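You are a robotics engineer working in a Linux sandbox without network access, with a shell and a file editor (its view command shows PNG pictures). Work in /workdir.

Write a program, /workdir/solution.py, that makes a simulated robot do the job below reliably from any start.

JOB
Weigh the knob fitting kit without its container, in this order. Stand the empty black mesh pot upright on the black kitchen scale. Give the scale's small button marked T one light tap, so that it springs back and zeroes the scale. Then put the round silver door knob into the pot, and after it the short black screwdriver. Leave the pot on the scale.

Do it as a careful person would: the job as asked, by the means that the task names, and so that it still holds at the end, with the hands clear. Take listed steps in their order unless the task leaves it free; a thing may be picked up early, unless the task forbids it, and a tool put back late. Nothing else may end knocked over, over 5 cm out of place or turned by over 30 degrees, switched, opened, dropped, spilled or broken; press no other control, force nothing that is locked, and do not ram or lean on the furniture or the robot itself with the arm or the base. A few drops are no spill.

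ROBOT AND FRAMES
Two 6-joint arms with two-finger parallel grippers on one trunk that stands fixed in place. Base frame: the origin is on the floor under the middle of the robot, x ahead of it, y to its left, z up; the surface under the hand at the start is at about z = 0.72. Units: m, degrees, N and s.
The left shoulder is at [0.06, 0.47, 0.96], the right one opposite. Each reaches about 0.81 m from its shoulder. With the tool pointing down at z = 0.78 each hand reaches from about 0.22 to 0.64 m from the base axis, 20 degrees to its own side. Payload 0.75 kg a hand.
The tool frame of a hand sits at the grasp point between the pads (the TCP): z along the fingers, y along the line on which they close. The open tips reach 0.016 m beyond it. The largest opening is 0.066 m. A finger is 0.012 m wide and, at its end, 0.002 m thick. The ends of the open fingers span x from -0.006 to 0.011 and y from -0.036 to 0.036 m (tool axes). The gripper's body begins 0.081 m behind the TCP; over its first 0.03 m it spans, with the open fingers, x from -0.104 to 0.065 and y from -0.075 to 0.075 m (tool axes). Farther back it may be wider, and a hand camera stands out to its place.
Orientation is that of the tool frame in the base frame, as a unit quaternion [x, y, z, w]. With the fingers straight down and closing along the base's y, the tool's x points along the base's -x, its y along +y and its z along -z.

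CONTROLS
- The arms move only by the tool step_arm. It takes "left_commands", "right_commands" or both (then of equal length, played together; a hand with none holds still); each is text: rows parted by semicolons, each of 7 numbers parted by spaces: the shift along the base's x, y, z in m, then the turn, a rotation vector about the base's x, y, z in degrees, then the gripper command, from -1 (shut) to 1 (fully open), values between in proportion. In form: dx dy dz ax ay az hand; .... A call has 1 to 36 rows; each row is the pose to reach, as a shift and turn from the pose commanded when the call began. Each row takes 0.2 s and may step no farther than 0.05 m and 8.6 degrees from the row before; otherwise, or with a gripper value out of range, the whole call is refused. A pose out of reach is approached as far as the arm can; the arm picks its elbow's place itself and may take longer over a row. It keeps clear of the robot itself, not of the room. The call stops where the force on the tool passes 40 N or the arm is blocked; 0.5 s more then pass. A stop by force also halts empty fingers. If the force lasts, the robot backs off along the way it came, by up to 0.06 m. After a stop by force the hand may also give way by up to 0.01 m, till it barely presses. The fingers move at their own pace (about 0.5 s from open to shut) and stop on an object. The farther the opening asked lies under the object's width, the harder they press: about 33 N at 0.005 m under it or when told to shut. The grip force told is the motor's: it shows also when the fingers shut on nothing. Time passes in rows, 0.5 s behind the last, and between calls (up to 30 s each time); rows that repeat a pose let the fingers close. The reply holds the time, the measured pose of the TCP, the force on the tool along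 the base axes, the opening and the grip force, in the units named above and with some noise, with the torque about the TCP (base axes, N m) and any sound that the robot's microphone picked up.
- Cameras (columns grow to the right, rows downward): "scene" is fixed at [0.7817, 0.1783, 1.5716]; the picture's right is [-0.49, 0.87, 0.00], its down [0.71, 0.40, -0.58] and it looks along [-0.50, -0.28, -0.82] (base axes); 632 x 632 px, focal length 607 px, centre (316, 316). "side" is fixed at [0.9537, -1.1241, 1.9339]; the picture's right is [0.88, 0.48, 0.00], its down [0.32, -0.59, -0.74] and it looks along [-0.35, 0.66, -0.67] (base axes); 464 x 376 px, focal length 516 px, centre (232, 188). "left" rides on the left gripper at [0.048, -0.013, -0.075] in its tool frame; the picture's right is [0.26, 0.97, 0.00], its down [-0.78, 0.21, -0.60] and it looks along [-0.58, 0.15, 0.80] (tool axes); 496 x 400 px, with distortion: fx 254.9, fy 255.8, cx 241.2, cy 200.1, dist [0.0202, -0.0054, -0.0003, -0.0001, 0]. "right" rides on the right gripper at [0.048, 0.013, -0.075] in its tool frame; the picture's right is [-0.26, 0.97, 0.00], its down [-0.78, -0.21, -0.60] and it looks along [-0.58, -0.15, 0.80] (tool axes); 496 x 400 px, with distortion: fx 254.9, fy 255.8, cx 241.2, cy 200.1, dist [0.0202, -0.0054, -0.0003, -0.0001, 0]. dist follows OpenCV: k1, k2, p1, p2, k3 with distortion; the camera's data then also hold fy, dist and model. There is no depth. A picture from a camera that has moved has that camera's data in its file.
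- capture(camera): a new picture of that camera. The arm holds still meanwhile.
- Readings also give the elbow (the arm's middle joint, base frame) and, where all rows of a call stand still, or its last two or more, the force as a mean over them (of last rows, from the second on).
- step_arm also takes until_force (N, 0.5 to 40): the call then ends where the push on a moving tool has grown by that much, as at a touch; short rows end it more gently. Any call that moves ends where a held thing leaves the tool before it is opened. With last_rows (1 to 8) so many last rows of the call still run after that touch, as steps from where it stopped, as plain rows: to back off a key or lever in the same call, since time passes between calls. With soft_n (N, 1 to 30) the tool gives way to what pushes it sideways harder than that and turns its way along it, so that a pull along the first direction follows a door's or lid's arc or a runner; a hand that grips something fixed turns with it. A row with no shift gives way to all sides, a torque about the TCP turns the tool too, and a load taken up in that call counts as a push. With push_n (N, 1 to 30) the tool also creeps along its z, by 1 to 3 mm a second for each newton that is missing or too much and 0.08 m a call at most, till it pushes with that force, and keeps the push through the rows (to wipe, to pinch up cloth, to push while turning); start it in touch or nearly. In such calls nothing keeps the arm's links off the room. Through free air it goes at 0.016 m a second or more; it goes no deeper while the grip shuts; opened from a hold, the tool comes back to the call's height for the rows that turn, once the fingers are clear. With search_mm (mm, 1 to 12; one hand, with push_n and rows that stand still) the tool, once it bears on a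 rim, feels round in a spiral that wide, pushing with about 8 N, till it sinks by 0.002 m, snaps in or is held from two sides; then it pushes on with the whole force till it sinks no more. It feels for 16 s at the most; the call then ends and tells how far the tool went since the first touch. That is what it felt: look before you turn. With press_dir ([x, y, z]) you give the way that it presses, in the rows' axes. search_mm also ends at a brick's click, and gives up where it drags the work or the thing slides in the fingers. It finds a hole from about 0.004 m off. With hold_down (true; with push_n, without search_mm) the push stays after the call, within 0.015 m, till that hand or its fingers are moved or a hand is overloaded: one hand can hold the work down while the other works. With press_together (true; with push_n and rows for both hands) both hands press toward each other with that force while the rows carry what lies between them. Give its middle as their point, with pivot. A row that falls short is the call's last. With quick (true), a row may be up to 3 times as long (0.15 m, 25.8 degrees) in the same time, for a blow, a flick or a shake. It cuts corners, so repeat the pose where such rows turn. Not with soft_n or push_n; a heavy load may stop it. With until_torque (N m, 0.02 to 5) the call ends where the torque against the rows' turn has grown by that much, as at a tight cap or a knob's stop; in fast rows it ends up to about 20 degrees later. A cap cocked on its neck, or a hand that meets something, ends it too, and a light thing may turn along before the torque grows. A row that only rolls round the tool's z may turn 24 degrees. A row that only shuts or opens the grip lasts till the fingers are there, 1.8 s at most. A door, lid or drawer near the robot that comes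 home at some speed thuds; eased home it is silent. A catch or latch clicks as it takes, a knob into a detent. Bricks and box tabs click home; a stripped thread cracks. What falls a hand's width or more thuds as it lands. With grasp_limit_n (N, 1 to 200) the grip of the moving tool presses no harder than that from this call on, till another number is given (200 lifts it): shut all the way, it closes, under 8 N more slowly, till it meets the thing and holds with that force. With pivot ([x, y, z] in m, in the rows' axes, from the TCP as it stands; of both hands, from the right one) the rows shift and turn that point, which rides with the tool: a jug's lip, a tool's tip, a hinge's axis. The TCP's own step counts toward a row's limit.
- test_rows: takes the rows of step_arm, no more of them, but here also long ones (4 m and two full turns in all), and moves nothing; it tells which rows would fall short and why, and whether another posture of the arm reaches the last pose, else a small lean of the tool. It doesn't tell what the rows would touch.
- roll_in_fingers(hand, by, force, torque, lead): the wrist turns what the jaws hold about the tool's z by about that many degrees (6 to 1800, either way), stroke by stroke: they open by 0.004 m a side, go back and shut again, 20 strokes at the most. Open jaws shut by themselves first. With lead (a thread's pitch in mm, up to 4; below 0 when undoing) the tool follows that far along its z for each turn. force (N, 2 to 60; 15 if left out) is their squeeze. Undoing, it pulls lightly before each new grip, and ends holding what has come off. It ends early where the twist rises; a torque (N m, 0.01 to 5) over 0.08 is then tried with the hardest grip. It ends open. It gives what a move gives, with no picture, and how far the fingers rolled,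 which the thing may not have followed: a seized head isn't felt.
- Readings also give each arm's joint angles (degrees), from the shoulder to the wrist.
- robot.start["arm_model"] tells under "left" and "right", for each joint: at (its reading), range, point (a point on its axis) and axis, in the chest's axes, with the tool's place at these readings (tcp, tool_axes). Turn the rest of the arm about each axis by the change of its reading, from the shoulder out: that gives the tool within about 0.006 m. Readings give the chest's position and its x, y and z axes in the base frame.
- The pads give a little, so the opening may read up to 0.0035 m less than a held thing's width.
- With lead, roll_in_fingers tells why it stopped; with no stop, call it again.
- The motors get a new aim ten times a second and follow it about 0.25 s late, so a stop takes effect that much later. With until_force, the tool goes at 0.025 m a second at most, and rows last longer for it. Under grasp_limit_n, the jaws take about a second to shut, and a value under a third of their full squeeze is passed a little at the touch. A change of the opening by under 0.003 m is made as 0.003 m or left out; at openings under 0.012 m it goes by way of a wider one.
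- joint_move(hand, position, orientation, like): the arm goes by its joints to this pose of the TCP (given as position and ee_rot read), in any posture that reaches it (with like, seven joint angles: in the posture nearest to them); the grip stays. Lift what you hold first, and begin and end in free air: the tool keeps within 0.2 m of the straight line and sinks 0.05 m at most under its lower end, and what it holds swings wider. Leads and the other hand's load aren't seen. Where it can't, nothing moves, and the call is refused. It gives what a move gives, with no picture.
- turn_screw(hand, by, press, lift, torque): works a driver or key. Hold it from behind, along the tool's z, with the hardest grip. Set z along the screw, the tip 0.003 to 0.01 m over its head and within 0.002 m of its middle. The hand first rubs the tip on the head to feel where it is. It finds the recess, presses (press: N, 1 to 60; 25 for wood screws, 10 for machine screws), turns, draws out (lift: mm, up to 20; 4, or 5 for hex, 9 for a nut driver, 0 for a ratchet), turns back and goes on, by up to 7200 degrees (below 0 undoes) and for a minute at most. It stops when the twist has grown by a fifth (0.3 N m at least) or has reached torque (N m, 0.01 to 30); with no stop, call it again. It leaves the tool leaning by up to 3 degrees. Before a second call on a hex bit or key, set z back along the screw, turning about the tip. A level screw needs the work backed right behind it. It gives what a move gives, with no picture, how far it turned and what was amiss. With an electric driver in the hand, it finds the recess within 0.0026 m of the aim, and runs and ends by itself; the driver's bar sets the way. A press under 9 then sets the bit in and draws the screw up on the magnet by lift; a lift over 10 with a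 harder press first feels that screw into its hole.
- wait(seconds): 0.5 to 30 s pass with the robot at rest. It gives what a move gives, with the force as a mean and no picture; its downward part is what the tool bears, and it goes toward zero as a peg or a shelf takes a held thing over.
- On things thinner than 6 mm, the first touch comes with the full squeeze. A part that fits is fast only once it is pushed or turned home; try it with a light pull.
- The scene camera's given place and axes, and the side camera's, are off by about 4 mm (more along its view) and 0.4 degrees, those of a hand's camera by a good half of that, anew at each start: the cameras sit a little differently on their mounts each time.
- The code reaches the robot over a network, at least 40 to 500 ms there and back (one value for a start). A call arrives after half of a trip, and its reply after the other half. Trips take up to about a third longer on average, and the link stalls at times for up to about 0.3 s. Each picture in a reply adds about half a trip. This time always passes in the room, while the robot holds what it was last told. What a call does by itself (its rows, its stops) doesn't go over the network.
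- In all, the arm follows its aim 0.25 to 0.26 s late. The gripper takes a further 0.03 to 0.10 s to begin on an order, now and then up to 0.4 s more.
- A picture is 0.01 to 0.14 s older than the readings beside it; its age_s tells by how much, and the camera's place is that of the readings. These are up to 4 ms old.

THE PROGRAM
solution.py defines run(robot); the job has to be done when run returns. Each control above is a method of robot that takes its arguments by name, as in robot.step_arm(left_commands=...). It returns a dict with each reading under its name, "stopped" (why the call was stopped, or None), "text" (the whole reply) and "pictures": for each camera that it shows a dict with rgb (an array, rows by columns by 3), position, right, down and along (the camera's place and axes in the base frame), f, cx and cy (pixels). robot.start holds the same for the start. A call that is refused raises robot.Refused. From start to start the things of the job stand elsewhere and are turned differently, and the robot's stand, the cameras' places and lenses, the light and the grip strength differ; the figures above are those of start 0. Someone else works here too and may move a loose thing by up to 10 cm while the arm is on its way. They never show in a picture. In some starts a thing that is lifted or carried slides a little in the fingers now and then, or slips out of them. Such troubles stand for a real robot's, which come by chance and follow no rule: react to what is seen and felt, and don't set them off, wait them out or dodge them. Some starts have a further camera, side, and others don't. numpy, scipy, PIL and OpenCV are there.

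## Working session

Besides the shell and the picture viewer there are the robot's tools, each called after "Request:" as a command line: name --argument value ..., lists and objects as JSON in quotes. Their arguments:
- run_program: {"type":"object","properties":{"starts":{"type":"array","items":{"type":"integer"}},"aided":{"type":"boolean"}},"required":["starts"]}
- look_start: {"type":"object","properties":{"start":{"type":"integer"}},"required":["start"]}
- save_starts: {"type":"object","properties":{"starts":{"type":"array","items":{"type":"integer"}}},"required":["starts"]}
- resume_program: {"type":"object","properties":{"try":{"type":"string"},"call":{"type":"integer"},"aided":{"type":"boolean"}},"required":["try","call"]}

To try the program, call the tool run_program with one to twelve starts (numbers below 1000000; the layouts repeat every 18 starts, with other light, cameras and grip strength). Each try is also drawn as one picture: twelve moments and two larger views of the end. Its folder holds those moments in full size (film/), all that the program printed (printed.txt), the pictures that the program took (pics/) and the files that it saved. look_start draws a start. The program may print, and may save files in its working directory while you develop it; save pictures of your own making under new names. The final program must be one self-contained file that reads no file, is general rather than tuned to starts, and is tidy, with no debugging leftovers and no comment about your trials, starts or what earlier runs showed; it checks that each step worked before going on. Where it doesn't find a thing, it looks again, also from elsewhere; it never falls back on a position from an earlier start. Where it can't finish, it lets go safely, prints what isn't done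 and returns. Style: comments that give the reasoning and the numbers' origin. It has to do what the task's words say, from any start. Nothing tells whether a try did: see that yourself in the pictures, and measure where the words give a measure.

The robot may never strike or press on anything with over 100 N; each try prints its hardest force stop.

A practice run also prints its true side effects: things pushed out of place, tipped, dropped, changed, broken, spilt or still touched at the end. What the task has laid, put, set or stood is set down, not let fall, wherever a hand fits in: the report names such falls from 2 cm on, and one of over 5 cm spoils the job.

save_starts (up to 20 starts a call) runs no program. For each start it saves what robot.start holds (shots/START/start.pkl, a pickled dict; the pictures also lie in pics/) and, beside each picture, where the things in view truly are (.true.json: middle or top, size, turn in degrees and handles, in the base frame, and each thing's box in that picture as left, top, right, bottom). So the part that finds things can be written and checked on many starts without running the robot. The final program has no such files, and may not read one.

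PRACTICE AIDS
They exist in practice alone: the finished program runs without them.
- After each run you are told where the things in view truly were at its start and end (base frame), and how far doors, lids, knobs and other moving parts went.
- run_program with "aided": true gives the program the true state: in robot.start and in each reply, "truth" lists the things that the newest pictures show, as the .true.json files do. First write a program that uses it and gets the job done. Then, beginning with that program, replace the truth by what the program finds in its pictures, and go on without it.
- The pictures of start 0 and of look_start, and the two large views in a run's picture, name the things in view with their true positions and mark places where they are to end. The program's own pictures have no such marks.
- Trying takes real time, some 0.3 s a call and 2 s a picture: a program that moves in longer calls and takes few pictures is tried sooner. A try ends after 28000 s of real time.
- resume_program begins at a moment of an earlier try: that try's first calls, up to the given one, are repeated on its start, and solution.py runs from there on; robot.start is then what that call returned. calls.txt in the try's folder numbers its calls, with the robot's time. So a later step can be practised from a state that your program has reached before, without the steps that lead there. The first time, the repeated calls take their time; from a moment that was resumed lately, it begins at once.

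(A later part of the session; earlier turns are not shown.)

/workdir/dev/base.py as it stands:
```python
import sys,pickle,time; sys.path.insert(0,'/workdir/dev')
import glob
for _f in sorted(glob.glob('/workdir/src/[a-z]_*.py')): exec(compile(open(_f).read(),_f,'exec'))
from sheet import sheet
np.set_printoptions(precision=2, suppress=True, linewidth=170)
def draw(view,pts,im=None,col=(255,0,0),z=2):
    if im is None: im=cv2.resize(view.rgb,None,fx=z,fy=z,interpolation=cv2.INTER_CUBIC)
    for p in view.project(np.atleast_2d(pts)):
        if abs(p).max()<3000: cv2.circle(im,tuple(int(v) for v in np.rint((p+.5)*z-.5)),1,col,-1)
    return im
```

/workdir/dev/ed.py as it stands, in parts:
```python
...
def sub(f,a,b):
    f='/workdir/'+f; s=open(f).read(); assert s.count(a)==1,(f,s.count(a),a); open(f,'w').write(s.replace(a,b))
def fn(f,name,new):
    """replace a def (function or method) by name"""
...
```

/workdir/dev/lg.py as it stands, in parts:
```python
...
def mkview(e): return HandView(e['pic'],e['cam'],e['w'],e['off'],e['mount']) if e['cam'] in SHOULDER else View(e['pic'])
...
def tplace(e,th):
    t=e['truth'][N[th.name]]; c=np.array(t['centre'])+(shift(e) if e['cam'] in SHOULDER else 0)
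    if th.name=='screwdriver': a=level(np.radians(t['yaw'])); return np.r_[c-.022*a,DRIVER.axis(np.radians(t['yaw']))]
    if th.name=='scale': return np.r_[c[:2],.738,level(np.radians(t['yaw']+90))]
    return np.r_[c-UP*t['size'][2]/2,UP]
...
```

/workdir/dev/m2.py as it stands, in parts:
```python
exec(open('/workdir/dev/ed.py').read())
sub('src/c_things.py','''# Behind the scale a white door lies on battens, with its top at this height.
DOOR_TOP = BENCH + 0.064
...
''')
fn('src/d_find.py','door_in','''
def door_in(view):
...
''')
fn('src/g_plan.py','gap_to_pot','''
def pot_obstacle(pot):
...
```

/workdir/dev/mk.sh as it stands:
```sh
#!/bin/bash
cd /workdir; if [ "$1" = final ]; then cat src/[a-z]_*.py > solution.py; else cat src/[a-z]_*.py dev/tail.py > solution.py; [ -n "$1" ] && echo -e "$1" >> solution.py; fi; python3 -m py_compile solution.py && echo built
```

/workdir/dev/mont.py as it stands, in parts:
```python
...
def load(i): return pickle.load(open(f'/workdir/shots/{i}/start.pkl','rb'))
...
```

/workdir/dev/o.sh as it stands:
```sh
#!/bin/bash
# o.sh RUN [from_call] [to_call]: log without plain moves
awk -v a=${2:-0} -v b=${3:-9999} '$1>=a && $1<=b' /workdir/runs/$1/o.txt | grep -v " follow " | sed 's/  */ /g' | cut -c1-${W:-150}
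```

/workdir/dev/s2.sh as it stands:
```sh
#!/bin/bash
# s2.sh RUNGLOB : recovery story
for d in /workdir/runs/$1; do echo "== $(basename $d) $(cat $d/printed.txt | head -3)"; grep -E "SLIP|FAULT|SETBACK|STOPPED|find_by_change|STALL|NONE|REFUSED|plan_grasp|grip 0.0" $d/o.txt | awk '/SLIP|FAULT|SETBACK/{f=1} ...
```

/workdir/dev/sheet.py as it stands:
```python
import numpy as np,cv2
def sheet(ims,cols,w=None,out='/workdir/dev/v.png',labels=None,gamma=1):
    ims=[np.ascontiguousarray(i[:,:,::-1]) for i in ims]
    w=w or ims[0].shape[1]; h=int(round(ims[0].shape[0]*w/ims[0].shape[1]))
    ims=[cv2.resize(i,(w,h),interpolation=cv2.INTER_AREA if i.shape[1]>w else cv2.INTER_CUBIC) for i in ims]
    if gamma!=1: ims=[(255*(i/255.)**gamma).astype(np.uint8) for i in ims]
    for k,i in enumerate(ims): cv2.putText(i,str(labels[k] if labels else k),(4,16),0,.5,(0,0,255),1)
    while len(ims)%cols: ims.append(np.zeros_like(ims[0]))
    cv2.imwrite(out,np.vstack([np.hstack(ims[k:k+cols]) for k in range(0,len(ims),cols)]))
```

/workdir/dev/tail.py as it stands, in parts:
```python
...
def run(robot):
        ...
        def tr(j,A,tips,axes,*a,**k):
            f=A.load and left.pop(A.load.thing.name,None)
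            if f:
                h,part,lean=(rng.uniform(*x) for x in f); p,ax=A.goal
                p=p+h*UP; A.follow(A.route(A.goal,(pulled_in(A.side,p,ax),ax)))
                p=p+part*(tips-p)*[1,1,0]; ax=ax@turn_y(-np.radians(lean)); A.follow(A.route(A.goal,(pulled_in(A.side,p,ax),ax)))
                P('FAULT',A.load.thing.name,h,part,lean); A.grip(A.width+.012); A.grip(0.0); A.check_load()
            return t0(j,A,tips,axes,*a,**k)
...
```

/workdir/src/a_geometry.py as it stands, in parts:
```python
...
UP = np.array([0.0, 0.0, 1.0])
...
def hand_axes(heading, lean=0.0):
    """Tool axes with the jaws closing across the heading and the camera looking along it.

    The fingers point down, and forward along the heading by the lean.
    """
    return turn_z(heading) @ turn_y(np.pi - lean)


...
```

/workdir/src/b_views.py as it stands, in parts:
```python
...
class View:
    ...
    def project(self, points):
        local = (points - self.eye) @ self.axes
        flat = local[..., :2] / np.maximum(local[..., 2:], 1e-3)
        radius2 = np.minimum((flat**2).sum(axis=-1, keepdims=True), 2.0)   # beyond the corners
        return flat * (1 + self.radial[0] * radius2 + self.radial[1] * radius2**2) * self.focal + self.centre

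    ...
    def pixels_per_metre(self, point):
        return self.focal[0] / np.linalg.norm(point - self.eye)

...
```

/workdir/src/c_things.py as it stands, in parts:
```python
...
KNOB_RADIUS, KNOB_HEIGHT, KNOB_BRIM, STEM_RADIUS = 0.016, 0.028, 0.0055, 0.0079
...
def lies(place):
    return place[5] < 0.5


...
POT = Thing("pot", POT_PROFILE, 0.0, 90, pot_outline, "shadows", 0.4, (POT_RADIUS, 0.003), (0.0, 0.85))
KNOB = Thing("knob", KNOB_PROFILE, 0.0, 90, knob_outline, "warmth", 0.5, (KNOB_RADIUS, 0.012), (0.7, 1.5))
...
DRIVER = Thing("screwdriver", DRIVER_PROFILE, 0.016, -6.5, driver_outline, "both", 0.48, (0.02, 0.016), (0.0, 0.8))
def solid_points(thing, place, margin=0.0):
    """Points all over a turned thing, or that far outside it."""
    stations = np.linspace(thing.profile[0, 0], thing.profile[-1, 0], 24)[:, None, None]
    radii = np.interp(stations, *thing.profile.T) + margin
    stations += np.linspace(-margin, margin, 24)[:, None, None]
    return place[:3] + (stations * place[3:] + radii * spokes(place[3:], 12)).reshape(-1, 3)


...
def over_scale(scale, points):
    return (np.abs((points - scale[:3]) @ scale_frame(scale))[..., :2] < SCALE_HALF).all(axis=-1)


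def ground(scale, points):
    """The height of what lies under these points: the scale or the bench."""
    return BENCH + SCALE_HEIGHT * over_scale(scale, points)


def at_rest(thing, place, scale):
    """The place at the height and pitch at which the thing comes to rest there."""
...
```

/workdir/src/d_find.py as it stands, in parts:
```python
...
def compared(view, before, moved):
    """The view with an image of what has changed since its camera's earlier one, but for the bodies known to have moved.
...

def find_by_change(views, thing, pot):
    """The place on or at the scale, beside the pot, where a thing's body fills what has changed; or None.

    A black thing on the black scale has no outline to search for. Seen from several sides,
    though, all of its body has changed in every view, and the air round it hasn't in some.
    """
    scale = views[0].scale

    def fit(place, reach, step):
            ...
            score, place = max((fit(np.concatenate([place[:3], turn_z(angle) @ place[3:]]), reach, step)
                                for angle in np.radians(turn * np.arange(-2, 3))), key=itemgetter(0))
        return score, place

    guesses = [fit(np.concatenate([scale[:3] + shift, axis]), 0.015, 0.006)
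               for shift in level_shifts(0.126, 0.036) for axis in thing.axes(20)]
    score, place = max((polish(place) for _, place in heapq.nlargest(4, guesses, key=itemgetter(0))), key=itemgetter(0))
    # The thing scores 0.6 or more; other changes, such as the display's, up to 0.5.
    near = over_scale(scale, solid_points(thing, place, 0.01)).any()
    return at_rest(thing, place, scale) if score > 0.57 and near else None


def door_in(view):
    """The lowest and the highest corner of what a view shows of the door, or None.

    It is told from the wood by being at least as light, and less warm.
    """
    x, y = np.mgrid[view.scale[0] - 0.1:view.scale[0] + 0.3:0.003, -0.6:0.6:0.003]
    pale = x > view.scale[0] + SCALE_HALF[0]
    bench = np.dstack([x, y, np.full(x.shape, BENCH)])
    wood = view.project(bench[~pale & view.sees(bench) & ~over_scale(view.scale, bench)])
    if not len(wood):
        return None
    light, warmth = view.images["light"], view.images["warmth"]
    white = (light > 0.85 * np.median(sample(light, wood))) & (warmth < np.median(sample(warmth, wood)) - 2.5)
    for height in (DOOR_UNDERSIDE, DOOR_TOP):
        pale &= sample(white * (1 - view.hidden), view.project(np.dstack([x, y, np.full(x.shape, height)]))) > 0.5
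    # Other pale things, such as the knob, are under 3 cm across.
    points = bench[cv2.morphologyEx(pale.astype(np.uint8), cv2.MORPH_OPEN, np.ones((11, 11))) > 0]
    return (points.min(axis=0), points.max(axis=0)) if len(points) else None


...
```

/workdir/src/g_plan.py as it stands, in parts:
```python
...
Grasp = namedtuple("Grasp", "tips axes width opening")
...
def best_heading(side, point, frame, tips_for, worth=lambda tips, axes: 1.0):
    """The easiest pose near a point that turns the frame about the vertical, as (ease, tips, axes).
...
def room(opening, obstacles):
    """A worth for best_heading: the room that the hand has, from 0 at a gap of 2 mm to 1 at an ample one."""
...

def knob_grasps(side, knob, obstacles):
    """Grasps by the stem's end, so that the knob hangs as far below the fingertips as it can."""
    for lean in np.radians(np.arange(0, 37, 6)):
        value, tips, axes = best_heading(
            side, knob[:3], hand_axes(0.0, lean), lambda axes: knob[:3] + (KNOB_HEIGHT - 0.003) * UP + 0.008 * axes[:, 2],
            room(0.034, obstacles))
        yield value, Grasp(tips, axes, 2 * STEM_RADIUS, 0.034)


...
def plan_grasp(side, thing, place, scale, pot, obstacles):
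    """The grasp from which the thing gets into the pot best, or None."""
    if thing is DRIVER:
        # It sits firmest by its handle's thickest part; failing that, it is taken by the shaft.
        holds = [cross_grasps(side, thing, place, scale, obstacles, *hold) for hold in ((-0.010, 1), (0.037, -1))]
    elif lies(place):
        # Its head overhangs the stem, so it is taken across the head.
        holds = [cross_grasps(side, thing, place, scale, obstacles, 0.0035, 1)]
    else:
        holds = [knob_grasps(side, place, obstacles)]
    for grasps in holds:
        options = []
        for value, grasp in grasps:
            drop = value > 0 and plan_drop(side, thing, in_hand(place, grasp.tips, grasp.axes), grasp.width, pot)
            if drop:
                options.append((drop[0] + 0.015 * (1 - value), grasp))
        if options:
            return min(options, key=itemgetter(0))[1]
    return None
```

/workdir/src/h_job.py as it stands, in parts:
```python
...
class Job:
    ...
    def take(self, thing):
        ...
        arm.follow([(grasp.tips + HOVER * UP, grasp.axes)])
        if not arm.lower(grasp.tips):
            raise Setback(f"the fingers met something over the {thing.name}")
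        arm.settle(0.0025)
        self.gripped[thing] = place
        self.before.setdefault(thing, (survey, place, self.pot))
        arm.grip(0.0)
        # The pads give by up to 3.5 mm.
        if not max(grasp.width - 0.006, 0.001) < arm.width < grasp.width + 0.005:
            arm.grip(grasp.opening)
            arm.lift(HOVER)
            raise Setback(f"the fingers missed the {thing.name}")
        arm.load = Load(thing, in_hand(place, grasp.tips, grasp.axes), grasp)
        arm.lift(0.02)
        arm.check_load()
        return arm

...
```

```bash
cd /workdir && dev/s2.sh '031_*' | grep -v "plan_grasp lean\|slipped out"; dev/o.sh 031_start1047 85 170 | grep -v "sight scale\|sight pot\|knob_in\|same_r" | head -50
```

```text
== 031_start1046 
 89 159.0 SLIP knob row 17 of 23
 97 175.2 find_by_change 4 views None None 
112 199.4 grip 0.0 -> 34.7 
114 200.4 SLIP screwdriver row 18 of 33
122 222.6 find_by_change 4 views [-68. 153. -2.] [-0.5 -1.2 2.5] a8 tilt78 (3.7s)
133 245.1 grip 0.0 -> 29.3 
== 031_start1047 Not done: putting the knob in, putting the screwdriver in (the fingers missed the knob).
 87 179.4 SLIP knob row 14 of 20
 95 195.6 find_by_change 4 views [ 3. 42. -0.] [-3.7 -9.4 -5. ] a0 tilt58 
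 99 195.6 find_by_change 4 views [ 3. 42. -0.] [-3.7 -9.4 -5. ] a0 tilt58 
101 207.4 sight NONE knob s0.00 v1.00 [ 5.7 0.3 -4.5] a0 tilt58 [close_in] 
103 212.2 sight NONE knob s0.00 v1.00 [ 3.9 -6.8 -7.5] a0 tilt58 [close_in] 
111 221.8 grip 0.0 -> 27.2 
113 225.2 SETBACK the fingers 
122 239.3 find_by_change 4 views [ 1. 40. -0.] [-2.5 -9.7 -5. ] a0 tilt57 
126 239.3 find_by_change 4 views [ 1. 39. -0.] [ -2.5 -10.7 -5. ] a0 tilt57 
128 251.1 sight NONE knob s0.00 v1.00 [ 4.8 0.2 -5. ] a0 tilt57 [close_in] 
130 255.9 sight NONE knob s0.00 v1.00 [ 2.4 -10.7 -7.2] a0 tilt57 [close_in] 
137 264.4 grip 0.0 -> 25.6 
139 267.6 SETBACK the fingers 
148 281.6 find_by_change 4 views [-1. 40. -0.] [-2.6 -8.9 -5. ] a0 tilt57 
152 281.6 find_by_change 4 views [-1. 40. -0.] [-2.6 -8.9 -5. ] a0 tilt57 
154 293.8 sight NONE knob s0.00 v1.00 [ 5.8 0.5 -4.5] a0 tilt57 [close_in] 
156 298.9 sight NONE knob s0.00 v1.00 [ 4.3 -5.5 -7.4] a0 tilt57 [close_in] 
163 307.4 grip 0.0 -> 23.9 
165 311.1 SETBACK the fingers 
== 031_start1048 
 96 193.2 SLIP knob row 14 of 22
104 209.8 find_by_change 4 views None None 
115 235.4 grip 0.0 -> 30.0 
146 296.1 grip 0.0 -> 33.6 
148 297.3 SLIP screwdriver row 15 of 24
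148 299.9 STOPPED travel<put_in stopped in row 7 (left hand): the held thing left the tool; the commanded pose
148 299.9 SETBACK the left arm stopped in row 7 (left hand): the held thing left the tool; the commanded pose 
157 314.3 find_by_change 4 views None None (3.8s)
168 346.3 grip 0.0 -> 34.8 
170 350.1 STOPPED travel<put_in stopped in row 6 (left hand): the held thing left the tool; the commanded pose
170 350.1 SETBACK the left arm stopped in row 6 (left hand): the held thing left the tool; the commanded pose 
179 367.2 find_by_change 4 views None None (4.0s)
191 400.8 grip 0.0 -> 34.0 
== 031_start1049 
 88 151.2 SLIP knob row 13 of 22
 97 167.6 find_by_change 4 views None None (0.5s)
108 192.2 grip 0.0 -> 29.4 
138 241.0 grip 0.0 -> 34.1 
140 242.0 SLIP screwdriver row 17 of 23
140 245.9 STOPPED travel<put_in stopped in row 14 (left hand): the held thing left the tool; the commanded pos
140 245.9 SETBACK the left arm stopped in row 14 (left hand): the held thing left the tool; the commanded pose
149 261.5 find_by_change 4 views None None (4.0s)
160 288.7 grip 0.0 -> 33.3 
== 031_start1050 
 87 157.8 SLIP knob row 14 of 22
 96 174.2 find_by_change 4 views [31. 56. 0.] [ 1.3 1.3 -0.1] a0 tilt0 (0.5s)
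100 174.2 find_by_change 4 views [31. 56. 0.] [ 1.3 1.3 -0.1] a0 tilt0 (0.6s)
102 183.7 sight NONE knob s0.00 v1.00 [ 0.9 2.8 -0.6] a0 tilt0 [close_in] 
104 189.1 sight NONE knob s0.00 v1.00 [ 1.3 0.9 -3.2] a0 tilt0 [close_in] 
111 195.9 grip 0.0 -> 14.0 
142 242.9 grip 0.0 -> 33.5 
144 244.0 SLIP screwdriver row 13 of 22
153 261.9 find_by_change 4 views None None (4.0s)
164 290.5 grip 0.0 -> 29.2 
== 031_start1051 
 87 173.4 SLIP knob row 14 of 23
 96 191.2 find_by_change 4 views None None 
107 215.1 grip 0.0 -> 14.1 
133 260.1 sight NONE screwdriver s0.00 v0.62 [12.3 63.9 5.4] a21 tilt113 [close_in] 
135 264.4 sight NONE screwdriver s0.28 v1.00 [ 5.5 15.2 2.9] a9 tilt114 [close_in] 
146 282.1 grip 0.0 -> 32.4 
148 283.3 SLIP screwdriver row 13 of 24
156 301.5 find_by_change 4 views None None (4.0s)
167 332.4 grip 0.0 -> 34.8 
== 031_start1052 
 88 183.3 SLIP knob row 15 of 21
 98 201.7 find_by_change 4 views [-16. 71. 0.] [-0.7 -1.9 -0. ] a0 tilt0 
102 201.7 find_by_change 4 views [-16. 71. 0.] [-0.7 -1.9 -0. ] a0 tilt0 
104 213.7 sight NONE knob s0.32 v1.00 [ 2.8 0.9 -0. ] a0 tilt0 [close_in] 
106 218.3 sight NONE knob s0.21 v1.00 [-1.2 5.1 4. ] a0 tilt0 [close_in] 
114 228.1 grip 0.0 -> 14.2 
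149 285.8 grip 0.0 -> 33.7 
151 287.1 SLIP screwdriver row 14 of 24
160 307.3 find_by_change 4 views [ 56. 116. 1.] [-0.6 1.1 2.4] a11 tilt180 (3.9s)
164 307.3 find_by_change 4 views [ 56. 117. 1.] [-0.6 2.1 2.4] a11 tilt180 (3.8s)
166 326.0 sight NONE screwdriver s0.47 v1.00 [ 1.3 -1.4 1.9] a11 tilt180 [close_in] 
168 332.1 sight NONE screwdriver s0.44 v1.00 [1.9 0.7 3. ] a11 tilt180 [close_in] 
175 341.3 grip 0.0 -> 35.6 
== 031_start1053 
 86 167.4 SLIP knob row 12 of 19
 94 183.3 find_by_change 4 views [35. 72. -1.] [ 0.4 2.5 -0. ] a0 tilt0 
 98 183.3 find_by_change 4 views [35. 72. -1.] [ 0.4 2.5 -0. ] a0 tilt0 
100 193.8 sight NONE knob s0.44 v1.00 [-0.9 0.8 -0. ] a0 tilt0 [close_in] 
100 193.8 plan_grasp NONE 
103 206.3 sight NONE knob s0.35 v1.00 [-0.4 4.7 3.7] a0 tilt0 [close_in] 
110 214.2 grip 0.0 -> 14.6 
141 266.2 grip 0.0 -> 33.0 
143 267.4 SLIP screwdriver row 20 of 36
152 289.5 find_by_change 4 views None None (3.9s)
163 316.6 grip 0.0 -> 32.9 
 85 178.2 grip 0.0 -> 14.4 miss [ 1.7 -1.3 0.9] 
 86 179.4 plan_drop tip-knob None lean 24 fall 45 
 87 179.4 SLIP knob row 14 of 20
 87 184.4 SOUND travel<put_in thud
 88 184.4 pic 26 right undisturbed<put_in
 88 184.4 SETBACK the knob slipped out of the hand
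 90 188.3 pic 27 left inspect<weigh<is_in
 92 195.6 pic 28 scene survey<is_in
 93 195.6 pic 29 side survey<is_in
 94 195.6 pic 30 left survey<is_in
 95 195.6 pic 31 right survey<is_in
 95 195.6 find_by_change 4 views [ 3. 42. -0.] [-3.7 -9.4 -5. ] a0 tilt58 
 96 195.6 pic 32 scene survey<take<put_in
 97 195.6 pic 33 side survey<take<put_in
 98 195.6 pic 34 left survey<take<put_in
 99 195.6 pic 35 right survey<take<put_in
 99 195.6 find_by_change 4 views [ 3. 42. -0.] [-3.7 -9.4 -5. ] a0 tilt58 
101 207.4 pic 36 left close_in<take<put_in
101 207.4 sight NONE knob s0.00 v1.00 [ 5.7 0.3 -4.5] a0 tilt58 [close_in] 
101 207.4 plan_grasp lean 30 width 15.8 
103 212.2 pic 37 left close_in<take<put_in
103 212.2 sight NONE knob s0.00 v1.00 [ 3.9 -6.8 -7.5] a0 tilt58 [close_in] 
111 221.8 grip 0.0 -> 27.2 miss [-0. 0.1 -0.8] 
112 223.8 grip 34.0 -> 34.0 miss [ 0.1 0. -0.8] 
113 225.2 SETBACK the fingers missed the knob
117 232.1 pic 38 left inspect<weigh<is_in
119 239.3 pic 39 scene survey<is_in
120 239.3 pic 40 side survey<is_in
121 239.3 pic 41 left survey<is_in
122 239.3 pic 42 right survey<is_in
122 239.3 find_by_change 4 views [ 1. 40. -0.] [-2.5 -9.7 -5. ] a0 tilt57 
123 239.3 pic 43 scene survey<take<put_in
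124 239.3 pic 44 side survey<take<put_in
125 239.3 pic 45 left survey<take<put_in
126 239.3 pic 46 right survey<take<put_in
126 239.3 find_by_change 4 views [ 1. 39. -0.] [ -2.5 -10.7 -5. ] a0 tilt57 
128 251.1 pic 47 left close_in<take<put_in
128 251.1 sight NONE knob s0.00 v1.00 [ 4.8 0.2 -5. ] a0 tilt57 [close_in] 
128 251.1 plan_grasp lean 30 width 15.8 
130 255.9 pic 48 left close_in<take<put_in
130 255.9 sight NONE knob s0.00 v1.00 [ 2.4 -10.7 -7.2] a0 tilt57 [close_in] 
137 264.4 grip 0.0 -> 25.6 miss [0.8 0.1 0.1] 
138 266.1 grip 34.0 -> 33.6 miss [0.9 0.1 0.1] 
139 267.6 SETBACK the fingers missed the knob
143 274.4 pic 49 left inspect<weigh<is_in
145 281.6 pic 50 scene survey<is_in
146 281.6 pic 51 side survey<is_in
147 281.6 pic 52 left survey<is_in
148 281.6 pic 53 right survey<is_in
148 281.6 find_by_change 4 views [-1. 40. -0.] [-2.6 -8.9 -5. ] a0 tilt57 
```

```bash
cd /workdir && python3 - <<'E'
import sys; sys.path.insert(0,'dev')
from ed import *
G='src/g_plan.py'; H='src/h_job.py'
fn(G,'knob_grasps','''
def knob_grasps(side, knob, obstacles, height, opening):
    """Grasps of the standing knob's stem, with the fingertips at about this height over its foot."""
    for lean in np.radians(np.arange(0, 37, 6)):
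        value, tips, axes = best_heading(side, knob[:3], hand_axes(0.0, lean),
                                         lambda axes: knob[:3] + height * UP + 0.008 * (UP + axes[:, 2]),
                                         room(opening, obstacles))
        yield value, Grasp(tips, axes, 2 * STEM_RADIUS, opening)
''')
sub(G,'''        holds = [knob_grasps(side, place, obstacles)]
''','''        # By the stem's end it hangs farthest below the fingertips. At the scale its pose isn't known,
        # so there the fingers come wider and lower, to catch it even if it leans or lies.
        holds = [knob_grasps(side, place, obstacles, 0.012, 0.046)] if at_scale(thing, place, scale) else []
        holds.append(knob_grasps(side, place, obstacles, 0.017, 0.034))
''')
sub('src/c_things.py','''def ground(scale, points):''','''def at_scale(thing, place, scale):
    """Whether a thing is on the scale or within 1 cm of it."""
    return over_scale(scale, solid_points(thing, place, 0.01)).any()


def ground(scale, points):''')
sub('src/d_find.py','''    near = over_scale(scale, solid_points(thing, place, 0.01)).any()
    return at_rest(thing, place, scale) if score > 0.57 and near else None
''','''    return at_rest(thing, place, scale) if score > 0.57 and at_scale(thing, place, scale) else None
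''')
sub(H,'if not max(grasp.width - 0.006, 0.001) < arm.width < grasp.width + 0.005:','if not arm.holds() or not grasp.width - 0.006 < arm.width < grasp.opening - 0.004:')
s=open('dev/tail.py').read()
s=s.replace("p=p+part*(tips-p)*[1,1,0]; ax=","p=p+(part*(tips-p) if part<1 else j.scale[:3]+[rng.uniform(-.07,.0),rng.uniform(.05,.07),0]-p)*[1,1,0]; ax=")
open('dev/tail.py','w').write(s)
E
dev/mk.sh "FAULT={'knob':((.015,.04),(1,1.1),(35,55))}
TRIES=5"
```

```text
built
```

Request:
run_program --starts '[1054,1055,1056,1057,1058,1059]' --aided true

```text
start 1054: the program ran to its end; ended at 272 s after 140 calls; force stops 0; side effects: none; picture: runs/032_start1054/film.png
truly, at the start (base frame, m): pen pot middle [0.487, -0.345, 0.769], turned 76.0 degrees; kitchen scale pan top [0.468, -0.05, 0.738], turned -90.0 degrees; kitchen scale tare button middle [0.364, -0.105, 0.739], slid to -0.0 (shut 0.0, open 0.002); spare door knob middle [0.346, 0.167, 0.734], turned -121.0 degrees; stubby screwdriver middle [0.495, 0.099, 0.736], turned 42.0 degrees; kitchen scale middle [0.45, -0.05, 0.729], turned -90.0 degrees
truly, at the end (base frame, m): pen pot middle [0.458, -0.042, 0.787], turned 65.0 degrees; kitchen scale pan top [0.468, -0.05, 0.738], turned -90.0 degrees; kitchen scale tare button middle [0.364, -0.105, 0.739], slid to -0.0 (shut 0.0, open 0.002); spare door knob middle [0.426, 0.008, 0.752], turned -85.0 degrees; stubby screwdriver middle [0.459, -0.036, 0.781], turned 83.0 degrees; screwdriver reverse button middle [0.657, 0.459, 0.763], slid to -0.0 (shut 0.0, open 0.003); screwdriver forward button middle [0.654, 0.48, 0.763], slid to -0.0 (shut 0.0, open 0.003); cordless screwdriver middle [0.66, 0.436, 0.741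], turned 8.0 degrees; screwdriver battery middle [0.671, 0.36, 0.741], turned 8.0 degrees; screwdriver bit holder middle [0.647, 0.53, 0.741], turned to 0.0 degrees (shut 0.0, open 360.0); kitchen scale middle [0.45, -0.05, 0.729], turned -90.0 degrees
truly, parts that move: kitchen scale tare button slides from 0 (shut) to 2 (open) mm: -0 at the start, -0 to -0 on the way, -0 at the end; screwdriver reverse button slides from 0 (shut) to 3 (open) mm: -0 at the start, -0 to -0 on the way, -0 at the end; screwdriver forward button slides from 0 (shut) to 3 (open) mm: -0 at the start, -0 to -0 on the way, -0 at the end; screwdriver bit holder turns from 0 (shut) to 360 (open) degrees: 0 at the start, 0 to 0 on the way, 0 at the end; left door release clip turns from 0 (shut) to 16 (open) degrees: -0 at the start, -0 to -0 on the way, -0 at the end

start 1055: the program ran to its end; ended at 578 s after 243 calls; force stops 0; side effects: pot tipped; picture: runs/032_start1055/film.png
truly, at the start (base frame, m): pen pot middle [0.421, -0.263, 0.769], turned 0.0 degrees; kitchen scale pan top [0.468, 0.0, 0.738], turned -90.0 degrees; kitchen scale tare button middle [0.364, -0.055, 0.739], slid to -0.0 (shut 0.0, open 0.002); spare door knob middle [0.549, 0.124, 0.734], turned -77.0 degrees; stubby screwdriver middle [0.53, 0.248, 0.736], turned -85.0 degrees; kitchen scale middle [0.45, 0.0, 0.729], turned -90.0 degrees
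truly, at the end (base frame, m): pen pot middle [0.376, -0.021, 0.778], turned 42.0 degrees; kitchen scale pan top [0.468, 0.0, 0.738], turned -90.0 degrees; kitchen scale tare button middle [0.364, -0.055, 0.739], slid to -0.0 (shut 0.0, open 0.002); spare door knob middle [0.466, 0.051, 0.752], turned -79.0 degrees; stubby screwdriver middle [0.53, 0.248, 0.736], turned -85.0 degrees; screwdriver reverse button middle [0.657, 0.508, 0.763], slid to -0.0 (shut 0.0, open 0.003); screwdriver battery middle [0.671, 0.41, 0.741], turned 8.0 degrees; screwdriver forward button middle [0.654, 0.53, 0.763], slid to -0.0 (shut 0.0, open 0.003); cordless screwdriver middle [0.661, 0.486, 0.741], turned 8.0 degrees; screwdriver bit holder middle [0.647, 0.58, 0.741], turned to 0.0 degrees (shut 0.0, open 360.0)
truly, parts that move: kitchen scale tare button slides from 0 (shut) to 2 (open) mm: -0 at the start, -0 to -0 on the way, -0 at the end; left door release clip turns from 0 (shut) to 16 (open) degrees: -0 at the start, -0 to -0 on the way, -0 at the end; screwdriver reverse button slides from 0 (shut) to 3 (open) mm: -0 at the start, -0 to -0 on the way, -0 at the end; screwdriver forward button slides from 0 (shut) to 3 (open) mm: -0 at the start, -0 to -0 on the way, -0 at the end; screwdriver bit holder turns from 0 (shut) to 360 (open) degrees: 0 at the start, 0 to 0 on the way, 0 at the end
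Not done: putting the knob in, putting the screwdriver in (the pot is nowhere to be seen).

start 1056: the program ran to its end; ended at 342 s after 165 calls; force stops 0; side effects: none; picture: runs/032_start1056/film.png
truly, at the start (base frame, m): pen pot middle [0.407, -0.256, 0.769], turned -66.0 degrees; kitchen scale pan top [0.468, -0.05, 0.738], turned -90.0 degrees; kitchen scale tare button middle [0.364, -0.105, 0.739], slid to -0.0 (shut 0.0, open 0.002); spare door knob middle [0.5, 0.08, 0.734], turned -125.0 degrees; stubby screwdriver middle [0.456, 0.175, 0.736], turned -42.0 degrees; kitchen scale middle [0.45, -0.05, 0.729], turned -90.0 degrees
truly, at the end (base frame, m): pen pot middle [0.456, -0.044, 0.787], turned -127.0 degrees; kitchen scale pan top [0.468, -0.05, 0.738], turned -90.0 degrees; kitchen scale tare button middle [0.364, -0.105, 0.739], slid to -0.0 (shut 0.0, open 0.002); spare door knob middle [0.467, -0.06, 0.756], turned -116.0 degrees; stubby screwdriver middle [0.457, -0.038, 0.781], turned 83.0 degrees; cordless screwdriver middle [0.661, 0.436, 0.741], turned 8.0 degrees; screwdriver battery middle [0.671, 0.36, 0.741], turned 8.0 degrees; kitchen scale middle [0.45, -0.05, 0.729], turned -90.0 degrees
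truly, parts that move: kitchen scale tare button slides from 0 (shut) to 2 (open) mm: -0 at the start, -0 to -0 on the way, -0 at the end; screwdriver bit holder turns from 0 (shut) to 360 (open) degrees: 0 at the start, 0 to 0 on the way, 0 at the end; screwdriver reverse button slides from 0 (shut) to 3 (open) mm: -0 at the start, -0 to -0 on the way, -0 at the end; screwdriver forward button slides from 0 (shut) to 3 (open) mm: -0 at the start, -0 to -0 on the way, -0 at the end

start 1057: the program ran to its end; ended at 244 s after 137 calls; force stops 0; side effects: none; picture: runs/032_start1057/film.png
truly, at the start (base frame, m): pen pot middle [0.45, -0.355, 0.769], turned -45.0 degrees; kitchen scale pan top [0.418, -0.1, 0.738], turned -90.0 degrees; kitchen scale tare button middle [0.314, -0.155, 0.739], slid to -0.0 (shut 0.0, open 0.002); spare door knob middle [0.488, 0.128, 0.734], turned -179.0 degrees; stubby screwdriver middle [0.392, 0.167, 0.736], turned 154.0 degrees; kitchen scale middle [0.4, -0.1, 0.729], turned -90.0 degrees; padded batten middle [0.7, 0.045, 0.743], turned -91.0 degrees; screwdriver battery middle [0.621, 0.31, 0.741], turned 8.0 degrees
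truly, at the end (base frame, m): pen pot middle [0.406, -0.103, 0.787], turned 1.0 degrees; kitchen scale pan top [0.418, -0.1, 0.738], turned -90.0 degrees; kitchen scale tare button middle [0.314, -0.155, 0.739], slid to -0.0 (shut 0.0, open 0.002); spare door knob middle [0.4, -0.044, 0.752], turned 171.0 degrees; stubby screwdriver middle [0.408, -0.096, 0.781], turned 92.0 degrees; screwdriver reverse button middle [0.607, 0.409, 0.763], slid to -0.0 (shut 0.0, open 0.003); cordless screwdriver middle [0.61, 0.386, 0.741], turned 8.0 degrees; screwdriver battery middle [0.621, 0.31, 0.741], turned 8.0 degrees; kitchen scale middle [0.4, -0.1, 0.729], turned -90.0 degrees; padded batten middle [0.7, -0.315, 0.743], turned -89.0 degrees; left door panel middle [0.696, -0.225, 0.78], turned 1.0 degrees; sponge middle [0.4, 0.74, 0.736]; left door release clip middle [0.722, -0.615, 0.812], turned to -0.0 degrees (shut 0.0, open 16.0)
truly, parts that move: kitchen scale tare button slides from 0 (shut) to 2 (open) mm: -0 at the start, -0 to -0 on the way, -0 at the end; screwdriver reverse button slides from 0 (shut) to 3 (open) mm: -0 at the start, -0 to -0 on the way, -0 at the end; screwdriver bit holder turns from 0 (shut) to 360 (open) degrees: 0 at the start, 0 to 0 on the way, 0 at the end; left door release clip turns from 0 (shut) to 16 (open) degrees: -0 at the start, -0 to -0 on the way, -0 at the end; screwdriver forward button slides from 0 (shut) to 3 (open) mm: -0 at the start, -0 to -0 on the way, -0 at the end

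start 1058: the program ran to its end; ended at 316 s after 164 calls; force stops 0; side effects: none; picture: runs/032_start1058/film.png
truly, at the start (base frame, m): pen pot middle [0.448, -0.354, 0.769], turned -94.0 degrees; kitchen scale pan top [0.418, -0.05, 0.738], turned -90.0 degrees; kitchen scale tare button middle [0.314, -0.105, 0.739], slid to -0.0 (shut 0.0, open 0.002); spare door knob middle [0.388, 0.148, 0.734], turned 0.0 degrees; stubby screwdriver middle [0.376, 0.245, 0.736], turned 39.0 degrees; kitchen scale middle [0.4, -0.05, 0.729], turned -90.0 degrees
truly, at the end (base frame, m): pen pot middle [0.418, -0.052, 0.787], turned -86.0 degrees; kitchen scale pan top [0.418, -0.05, 0.738], turned -90.0 degrees; kitchen scale tare button middle [0.314, -0.105, 0.739], slid to -0.0 (shut 0.0, open 0.002); spare door knob middle [0.427, -0.063, 0.756], turned 11.0 degrees; stubby screwdriver middle [0.423, -0.051, 0.789], turned 177.0 degrees; cordless screwdriver middle [0.611, 0.436, 0.741], turned 8.0 degrees; screwdriver battery middle [0.621, 0.36, 0.741], turned 8.0 degrees; left door release clip middle [0.722, -0.565, 0.812], turned to -0.0 degrees (shut 0.0, open 16.0); padded batten middle [0.7, -0.265, 0.743], turned -89.0 degrees; kitchen scale middle [0.4, -0.05, 0.729], turned -90.0 degrees; left door panel middle [0.696, -0.175, 0.78], turned 1.0 degrees
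truly, parts that move: kitchen scale tare button slides from 0 (shut) to 2 (open) mm: -0 at the start, -0 to -0 on the way, -0 at the end; screwdriver reverse button slides from 0 (shut) to 3 (open) mm: -0 at the start, -0 to -0 on the way, -0 at the end; screwdriver forward button slides from 0 (shut) to 3 (open) mm: -0 at the start, -0 to -0 on the way, -0 at the end; left door release clip turns from 0 (shut) to 16 (open) degrees: -0 at the start, -0 to -0 on the way, -0 at the end; screwdriver bit holder turns from 0 (shut) to 360 (open) degrees: 0 at the start, 0 to 0 on the way, 0 at the end

start 1059: the program ran to its end; ended at 260 s after 159 calls; force stops 0; side effects: none; picture: runs/032_start1059/film.png
truly, at the start (base frame, m): pen pot middle [0.484, -0.364, 0.769], turned 82.0 degrees; kitchen scale pan top [0.468, -0.05, 0.738], turned -90.0 degrees; kitchen scale tare button middle [0.364, -0.105, 0.739], slid to -0.0 (shut 0.0, open 0.002); spare door knob middle [0.389, 0.254, 0.734], turned -69.0 degrees; stubby screwdriver middle [0.508, 0.213, 0.736], turned 131.0 degrees; kitchen scale middle [0.45, -0.05, 0.729], turned -90.0 degrees
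truly, at the end (base frame, m): pen pot middle [0.465, -0.051, 0.787], turned 76.0 degrees; kitchen scale pan top [0.468, -0.05, 0.738], turned -90.0 degrees; kitchen scale tare button middle [0.364, -0.105, 0.739], slid to -0.0 (shut 0.0, open 0.002); spare door knob middle [0.427, -0.005, 0.752], turned -65.0 degrees; stubby screwdriver middle [0.462, -0.045, 0.781], turned 93.0 degrees; cordless screwdriver middle [0.661, 0.436, 0.741], turned 8.0 degrees; screwdriver battery middle [0.671, 0.36, 0.741], turned 8.0 degrees; kitchen scale middle [0.45, -0.05, 0.729], turned -90.0 degrees
truly, parts that move: kitchen scale tare button slides from 0 (shut) to 2 (open) mm: -0 at the start, -0 to -0 on the way, -0 at the end; screwdriver reverse button slides from 0 (shut) to 3 (open) mm: -0 at the start, -0 to -0 on the way, -0 at the end; screwdriver forward button slides from 0 (shut) to 3 (open) mm: -0 at the start, -0 to -0 on the way, -0 at the end; screwdriver bit holder turns from 0 (shut) to 360 (open) degrees: 0 at the start, 0 to 0 on the way, 0 at the end; left door release clip turns from 0 (shut) to 16 (open) degrees: -0 at the start, -0 to -0 on the way, -0 at the end
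```

```bash
cd /workdir && dev/s2.sh '032_*' | grep -v "plan_grasp lean\|slipped out" | awk '/==/{n=0} n++<8'; for s in 1054 1057 1059 1055; do grep -E " pic .*(survey|inspect)" runs/032_start$s/o.txt | awk '$1>80{printf "%s:%s ", $4,$5}' | cut -c1-200; echo; done; cat dev/q.py
```

```text
== 032_start1054 
 97 189.8 FAULT knob 0.017504010609876296 1.0989417767463074 49.23651614886424
 99 192.5 grip 0.0 -> 0.0 
108 210.2 sight NONE scale s0.11 v1.00 [ 1.8 -18.9 -0.4] a0 tilt0 [fallen_at_scale] 
108 210.2 find_by_change 3 views None None (0.5s)
123 240.1 grip 0.0 -> 34.1 
== 032_start1055 Not done: putting the knob in, putting the screwdriver in (the pot is nowhere to be seen).
 89 161.3 FAULT knob 0.02447828143053542 1.0432898952871772 50.884418441276914
 91 163.5 grip 0.0 -> 0.0 
 95 174.2 sight NONE pot s0.08 v1.00 [64.3 37.4 9.3] a0 tilt90 [inspect] (0.5s)
 97 178.3 sight NONE pot s0.22 v0.68 [ 65.5 -39.9 9. ] a0 tilt90 [inspect] 
 99 184.0 sight NONE pot s0.06 v0.54 [-13.4 -20.2 8.2] a0 tilt90 [inspect] (0.6s)
106 197.7 sight NONE pot s0.01 v1.00 [ 27.4 -259.7 -8.2] a0 tilt90 [close_in] 
128 258.6 SETBACK the pot is nowhere to be seen
== 032_start1056 
 89 192.6 FAULT knob 0.0361055673796597 1.0746109912648538 42.49493211302517
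 91 196.0 grip 0.0 -> 0.0 
100 214.1 find_by_change 4 views [-15. 70. 0.] [-4.5 2.8 -0.1] a0 tilt0 (0.6s)
104 214.1 find_by_change 4 views [-15. 70. 0.] [-4.5 2.8 -0.1] a0 tilt0 (0.6s)
106 227.3 sight NONE knob s0.38 v1.00 [-0.2 4.4 0.4] a0 tilt0 [close_in] 
108 233.4 sight NONE knob s0.39 v1.00 [-0.5 5.2 0.5] a0 tilt0 [close_in] 
115 243.3 grip 0.0 -> 13.8 
== 032_start1057 
 93 171.0 FAULT knob 0.02684476513905005 1.0584986635720421 50.06017588220444
 95 173.5 grip 0.0 -> 0.0 
104 190.4 find_by_change 4 views None None (0.5s)
119 213.1 grip 0.0 -> 33.5 
== 032_start1058 
 87 171.8 FAULT knob 0.032692856474794266 1.0032875939472918 44.87723597680854
 89 174.5 grip 0.0 -> 0.0 
 98 191.7 find_by_change 4 views [-7. 51. -0.] [-1. 0.1 -0. ] a0 tilt0 (0.6s)
102 191.7 find_by_change 4 views [-7. 51. -0.] [-1. 0.1 -0. ] a0 tilt0 (0.7s)
104 202.7 sight NONE knob s0.00 v1.00 [-6.8 -0.5 0.5] a0 tilt0 [close_in] 
104 202.7 plan_grasp NONE 
107 215.7 sight NONE knob s0.00 v1.00 [-2.4 4.4 5.6] a0 tilt0 [close_in] 
== 032_start1059 
 88 156.3 FAULT knob 0.03633261304256367 1.0015370472263962 50.92771201545328
 90 158.6 grip 0.0 -> 0.0 
 99 174.0 find_by_change 4 views [-35. 58. -0.] [-0.8 8. 0. ] a0 tilt0 
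103 174.0 find_by_change 4 views [-35. 58. -0.] [-0.8 8. 0. ] a0 tilt0 (0.5s)
105 182.6 sight NONE knob s0.00 v1.00 [0.3 2.1 0. ] a0 tilt0 [close_in] 
107 186.8 sight NONE knob s0.00 v1.00 [-4.2 4.1 6.1] a0 tilt0 [close_in] 
115 193.8 grip 0.0 -> 0.0 
29:left 30:scene 31:side 32:left 33:right 34:scene 35:side 36:left 37:right 42:left 

29:left 30:scene 31:side 32:left 33:right 34:scene 35:side 36:left 37:right 42:left 

26:left 27:scene 28:side 29:left 30:right 31:scene 32:side 33:left 34:right 37:left 38:scene 39:side 40:left 41:right 42:scene 43:side 44:left 45:right 50:left 

26:left 27:left 28:left 29:scene 30:side 31:left 32:right 44:left 45:left 46:left 47:scene 48:side 49:left 50:right 63:left 64:left 65:left 66:scene 67:side 68:left 69:right 81:left 82:left 83:left 84

import sys,pickle; sys.path.insert(0,'/workdir/dev')
from sheet import sheet
L=pickle.load(open(sys.argv[1]+'/log.pkl','rb')); ids=[int(a) for a in sys.argv[4:]]
sheet([L[i]['pic']['rgb'] for i in ids],int(sys.argv[2]),int(sys.argv[3]),labels=[f"{i} {L[i]['tag']}" for i in ids],gamma=.8)
```

```bash
cd /workdir && cat > dev/a63.py <<'E'
exec(open('/workdir/dev/lg.py').read())
def vw(e):
    v=mkview(e); v.scale=e['places']['scale']; return v
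def surveys(run):
    L=pickle.load(open('/workdir/runs/'+run+'/log.pkl','rb')); S=[]
    for i,e in enumerate(L):
        if e['tag'].startswith('survey'):
            if e['cam']=='scene': S.append(dict(i=i,tag=e['tag'],V={},E={}))
            S[-1]['V'][e['cam']]=vw(e); S[-1]['E'][e['cam']]=e
    return L,S
if __name__=='__main__' and len(sys.argv)>1 and sys.argv[0].endswith('a63.py'):
  ims=[];lab=[]
  for a in sys.argv[1:]:
    run,k=a.split(':'); L,S=surveys(run); S=[s for s in S if 'put_in' in s['tag'] or 'is_in' in s['tag']]; ref,now=S[0],S[int(k)]
    e=now['E']['right']; p=tplace(e,KNOB); pots=[s['E']['right']['places']['pot'] for s in(ref,now)]; print(a,(pots[1]-pots[0])[:2]*1e3,(p-pots[1])[:2]*1e3)
    for cam in('scene','side','left','right'):
        v=cam in now['V'] and compared(now['V'][cam],ref['V'][cam],[])
        if not v: ims+=[np.zeros((99,99,3),np.uint8)]*2; lab+=['','']; continue
        n=int(.2*v.pixels_per_metre(p[:3])); c=tuple(map(float,v.project(p[:3]+.02*UP)))
        ims+=[cv2.getRectSubPix(v.rgb,(n,n),c),cv2.getRectSubPix(np.dstack([np.nan_to_num(v.images['change'],nan=.4)*255]*3).astype(np.uint8),(n,n),c)]; lab+=[run[-4:]+cam,'']
  sheet(ims,8,190,labels=lab)
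E
OMP_NUM_THREADS=1 python3 dev/a63.py 032_start1054:1 032_start1057:1 032_start1059:1 032_start1059:3 031_start1047:1 && dev/o.sh 032_start1059 105 130 | grep -v " pic "
```

```text
032_start1054:1 [  4.13 -10.45] [-33.04  48.04]
032_start1057:1 [ -1.55 -21.38] [-6.49 56.63]
032_start1059:1 [ 4.23 -8.11] [-40.05  41.51]
032_start1059:3 [ 12.92 -17.61] [-37.68  46.14]
031_start1047:1 [ 0.29 -1.03] [-13.2   57.04]
105 182.6 sight NONE knob s0.00 v1.00 [0.3 2.1 0. ] a0 tilt0 [close_in] 
105 182.6 plan_grasp lean 24 width 15.8 
107 186.8 sight NONE knob s0.00 v1.00 [-4.2 4.1 6.1] a0 tilt0 [close_in] 
115 193.8 grip 0.0 -> 0.0 miss [-1.8 1.7 -3.1] 
116 195.4 grip 46.0 -> 45.6 miss [-1.6 2.1 -3.3] 
117 196.6 SETBACK the fingers missed the knob
121 202.6 sight scale s0.94 v0.96 [ 0.2 0.1 -0.1] a0 tilt0 [inspect] 
121 202.6 sight pot s0.65 v1.00 [ 0.9 -0. -0.7] a0 tilt0 [inspect] 
121 202.6 knob_in_pot none 
121 202.6 same_reading False 
126 209.2 sight scale s0.96 v1.00 [-15.1 0.9 -0.1] a0 tilt0 [fallen_at_scale] 
126 209.2 sight scale s1.00 v1.00 [-16.4 -3. -0.1] a0 tilt0 [fallen_at_scale] 
126 209.2 sight scale s1.00 v1.00 [-0.8 -0.3 0.4] a0 tilt0 [fallen_at_scale] 
126 209.2 sight scale s1.00 v1.00 [ 0.6 -5. 0.3] a0 tilt0 [fallen_at_scale] 
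126 209.2 find_by_change 4 views None None (0.7s)
130 209.2 search screwdriver s0.77 [-16.4 -2.5 0. ] a1 tilt0 | s0.50 [-176.4 -297.5 0. ] a22 tilt0 | s0.49 [-178. -192.9 0. ] a120 tilt0 (1.5s)
130 209.2 search screwdriver s0.84 [-16.4 -1.4 0. ] a0 tilt0 | s0.83 [129. 143.8 0. ] a17 tilt0 | s0.47 [142.3 133.5 0. ] a118 tilt0 (1.6s)
```

View /workdir/dev/v.png

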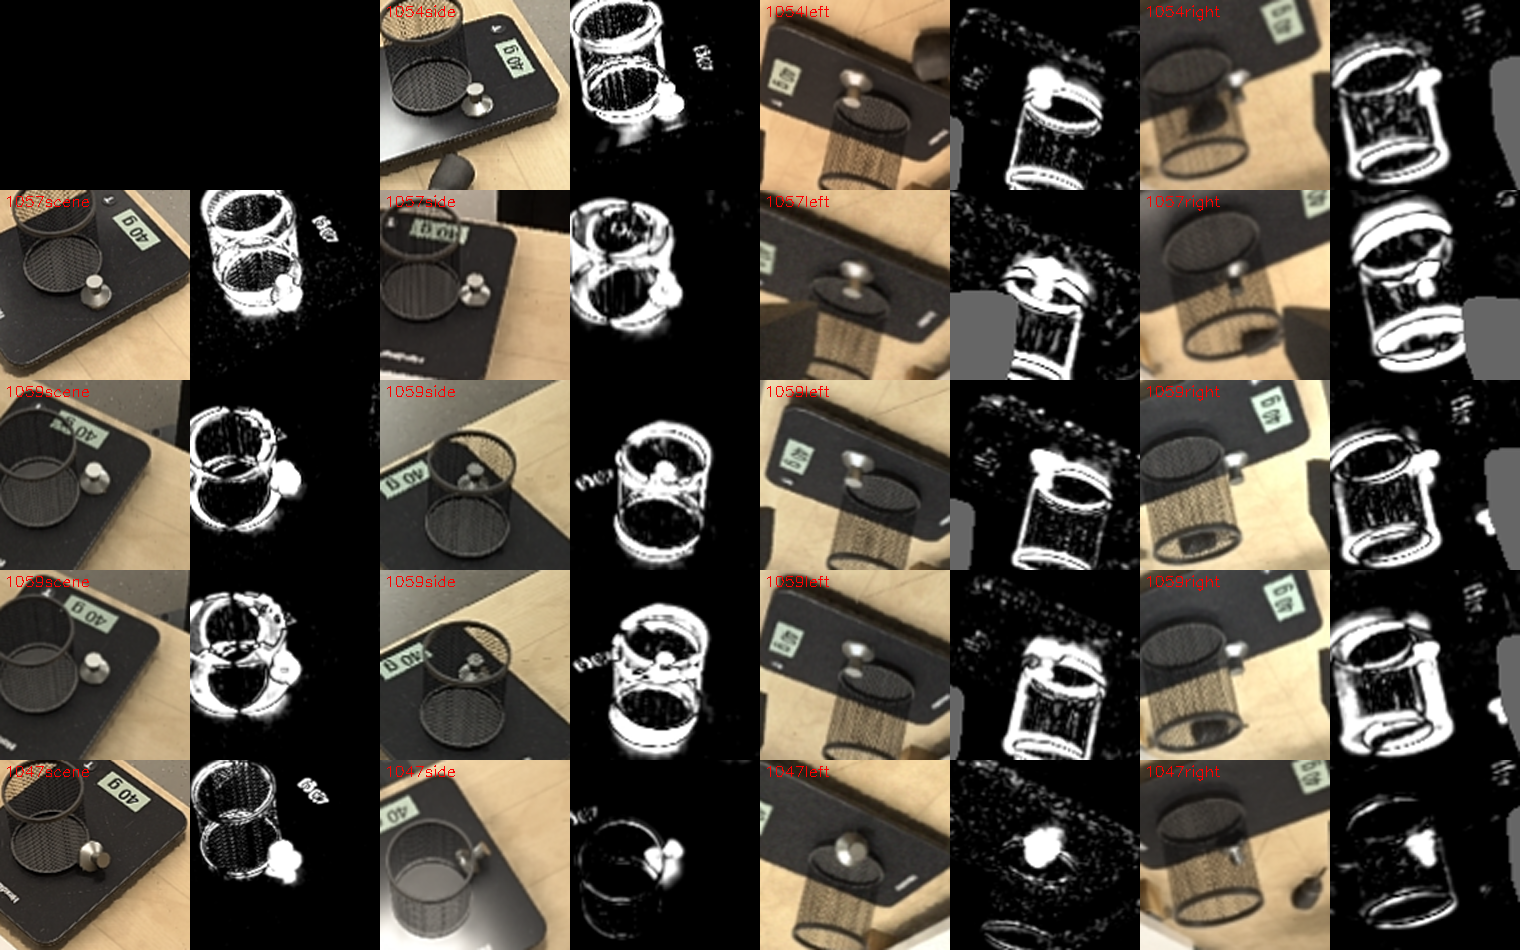

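```bash
cd /workdir && cat > dev/a64.py <<'E'
exec(open('/workdir/dev/a63.py').read().split("if __name__")[0])
src=open('/workdir/src/d_find.py').read(); exec(src[src.index('def find_by_change'):src.index('def door_in')].replace('return at_rest(thing, place, scale) if score > 0.57 and at_scale(thing, place, scale) else None','return score,at_rest(thing, place, scale)'))
from multiprocessing import Pool
def one(run):
    L,S=surveys(run); S=[s for s in S if 'put_in' in s['tag'] or 'is_in' in s['tag']]; out=[]; ref={}
    for s in S:
        e=s['E']['right']; T=e['truth']; pot=e['places']['pot']
        if pot is None: continue
        th=KNOB if np.linalg.norm(tplace(e,KNOB)[:2]-pot[:2])>.03 else DRIVER
        if th not in ref: ref[th]=s; continue
        if 'is_in' in s['tag'] : pass
        r=ref[th]; p0=r['E']['right']['places']['pot']; mv=np.linalg.norm(p0-pot); p=tplace(e,th); line='%s %d %s moved %.0f at %s'%(run,s['i'],th.name[:4],mv*1e3,((p-e['places']['scale'])[:2]*1e3).round())
        if mv<.003 or (out and out[-1].split('moved')[1][:18]==line.split('moved')[1][:18]): continue
        for mask in([],[solid_points(POT,p0),solid_points(POT,pot)]):
            V=list(filter(None,(compared(s['V'][c],r['V'][c],[solid_points(th,tplace(r['E']['right'],th))]+mask) for c in s['V'])))
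            sc,q=find_by_change(V,th,pot); line+=' | %.2f %s'%(sc,((q-p)[:2]*1e3).round())
        out.append(line)
    return out
for o in Pool(2).map(one,[d.split('/')[-1] for d in sorted(glob.glob('runs/03[0-2]_*'))]):
    for l in o: print(l)
E
OMP_NUM_THREADS=1 python3 dev/a64.py
```

```text
032_start1054 30 knob moved 11 at [-24.  58.] | 0.80 [-1. -3.] | 0.56 [-5. 19.]
032_start1056 27 knob moved 8 at [-11.  67.] | 0.86 [-1.  1.] | 0.68 [-4.  3.]
032_start1056 31 knob moved 8 at [-11.  67.] | 0.86 [-1.  3.] | 0.67 [-4.  3.]
032_start1057 30 knob moved 21 at [ 0. 56.] | 0.83 [-1.  2.] | 0.41 [ 7. 12.]
032_start1057 34 knob moved 21 at [ 0. 56.] | 0.83 [-1.  3.] | 0.40 [ 7. 12.]
032_start1059 27 knob moved 9 at [-34.  50.] | 0.84 [-1.  3.] | 0.64 [-1.  8.]
032_start1059 31 knob moved 9 at [-34.  50.] | 0.84 [-1.  3.] | 0.65 [-1.  8.]
032_start1059 38 knob moved 22 at [-23.  45.] | 0.77 [-3.  6.] | 0.48 [-1. 10.]
```

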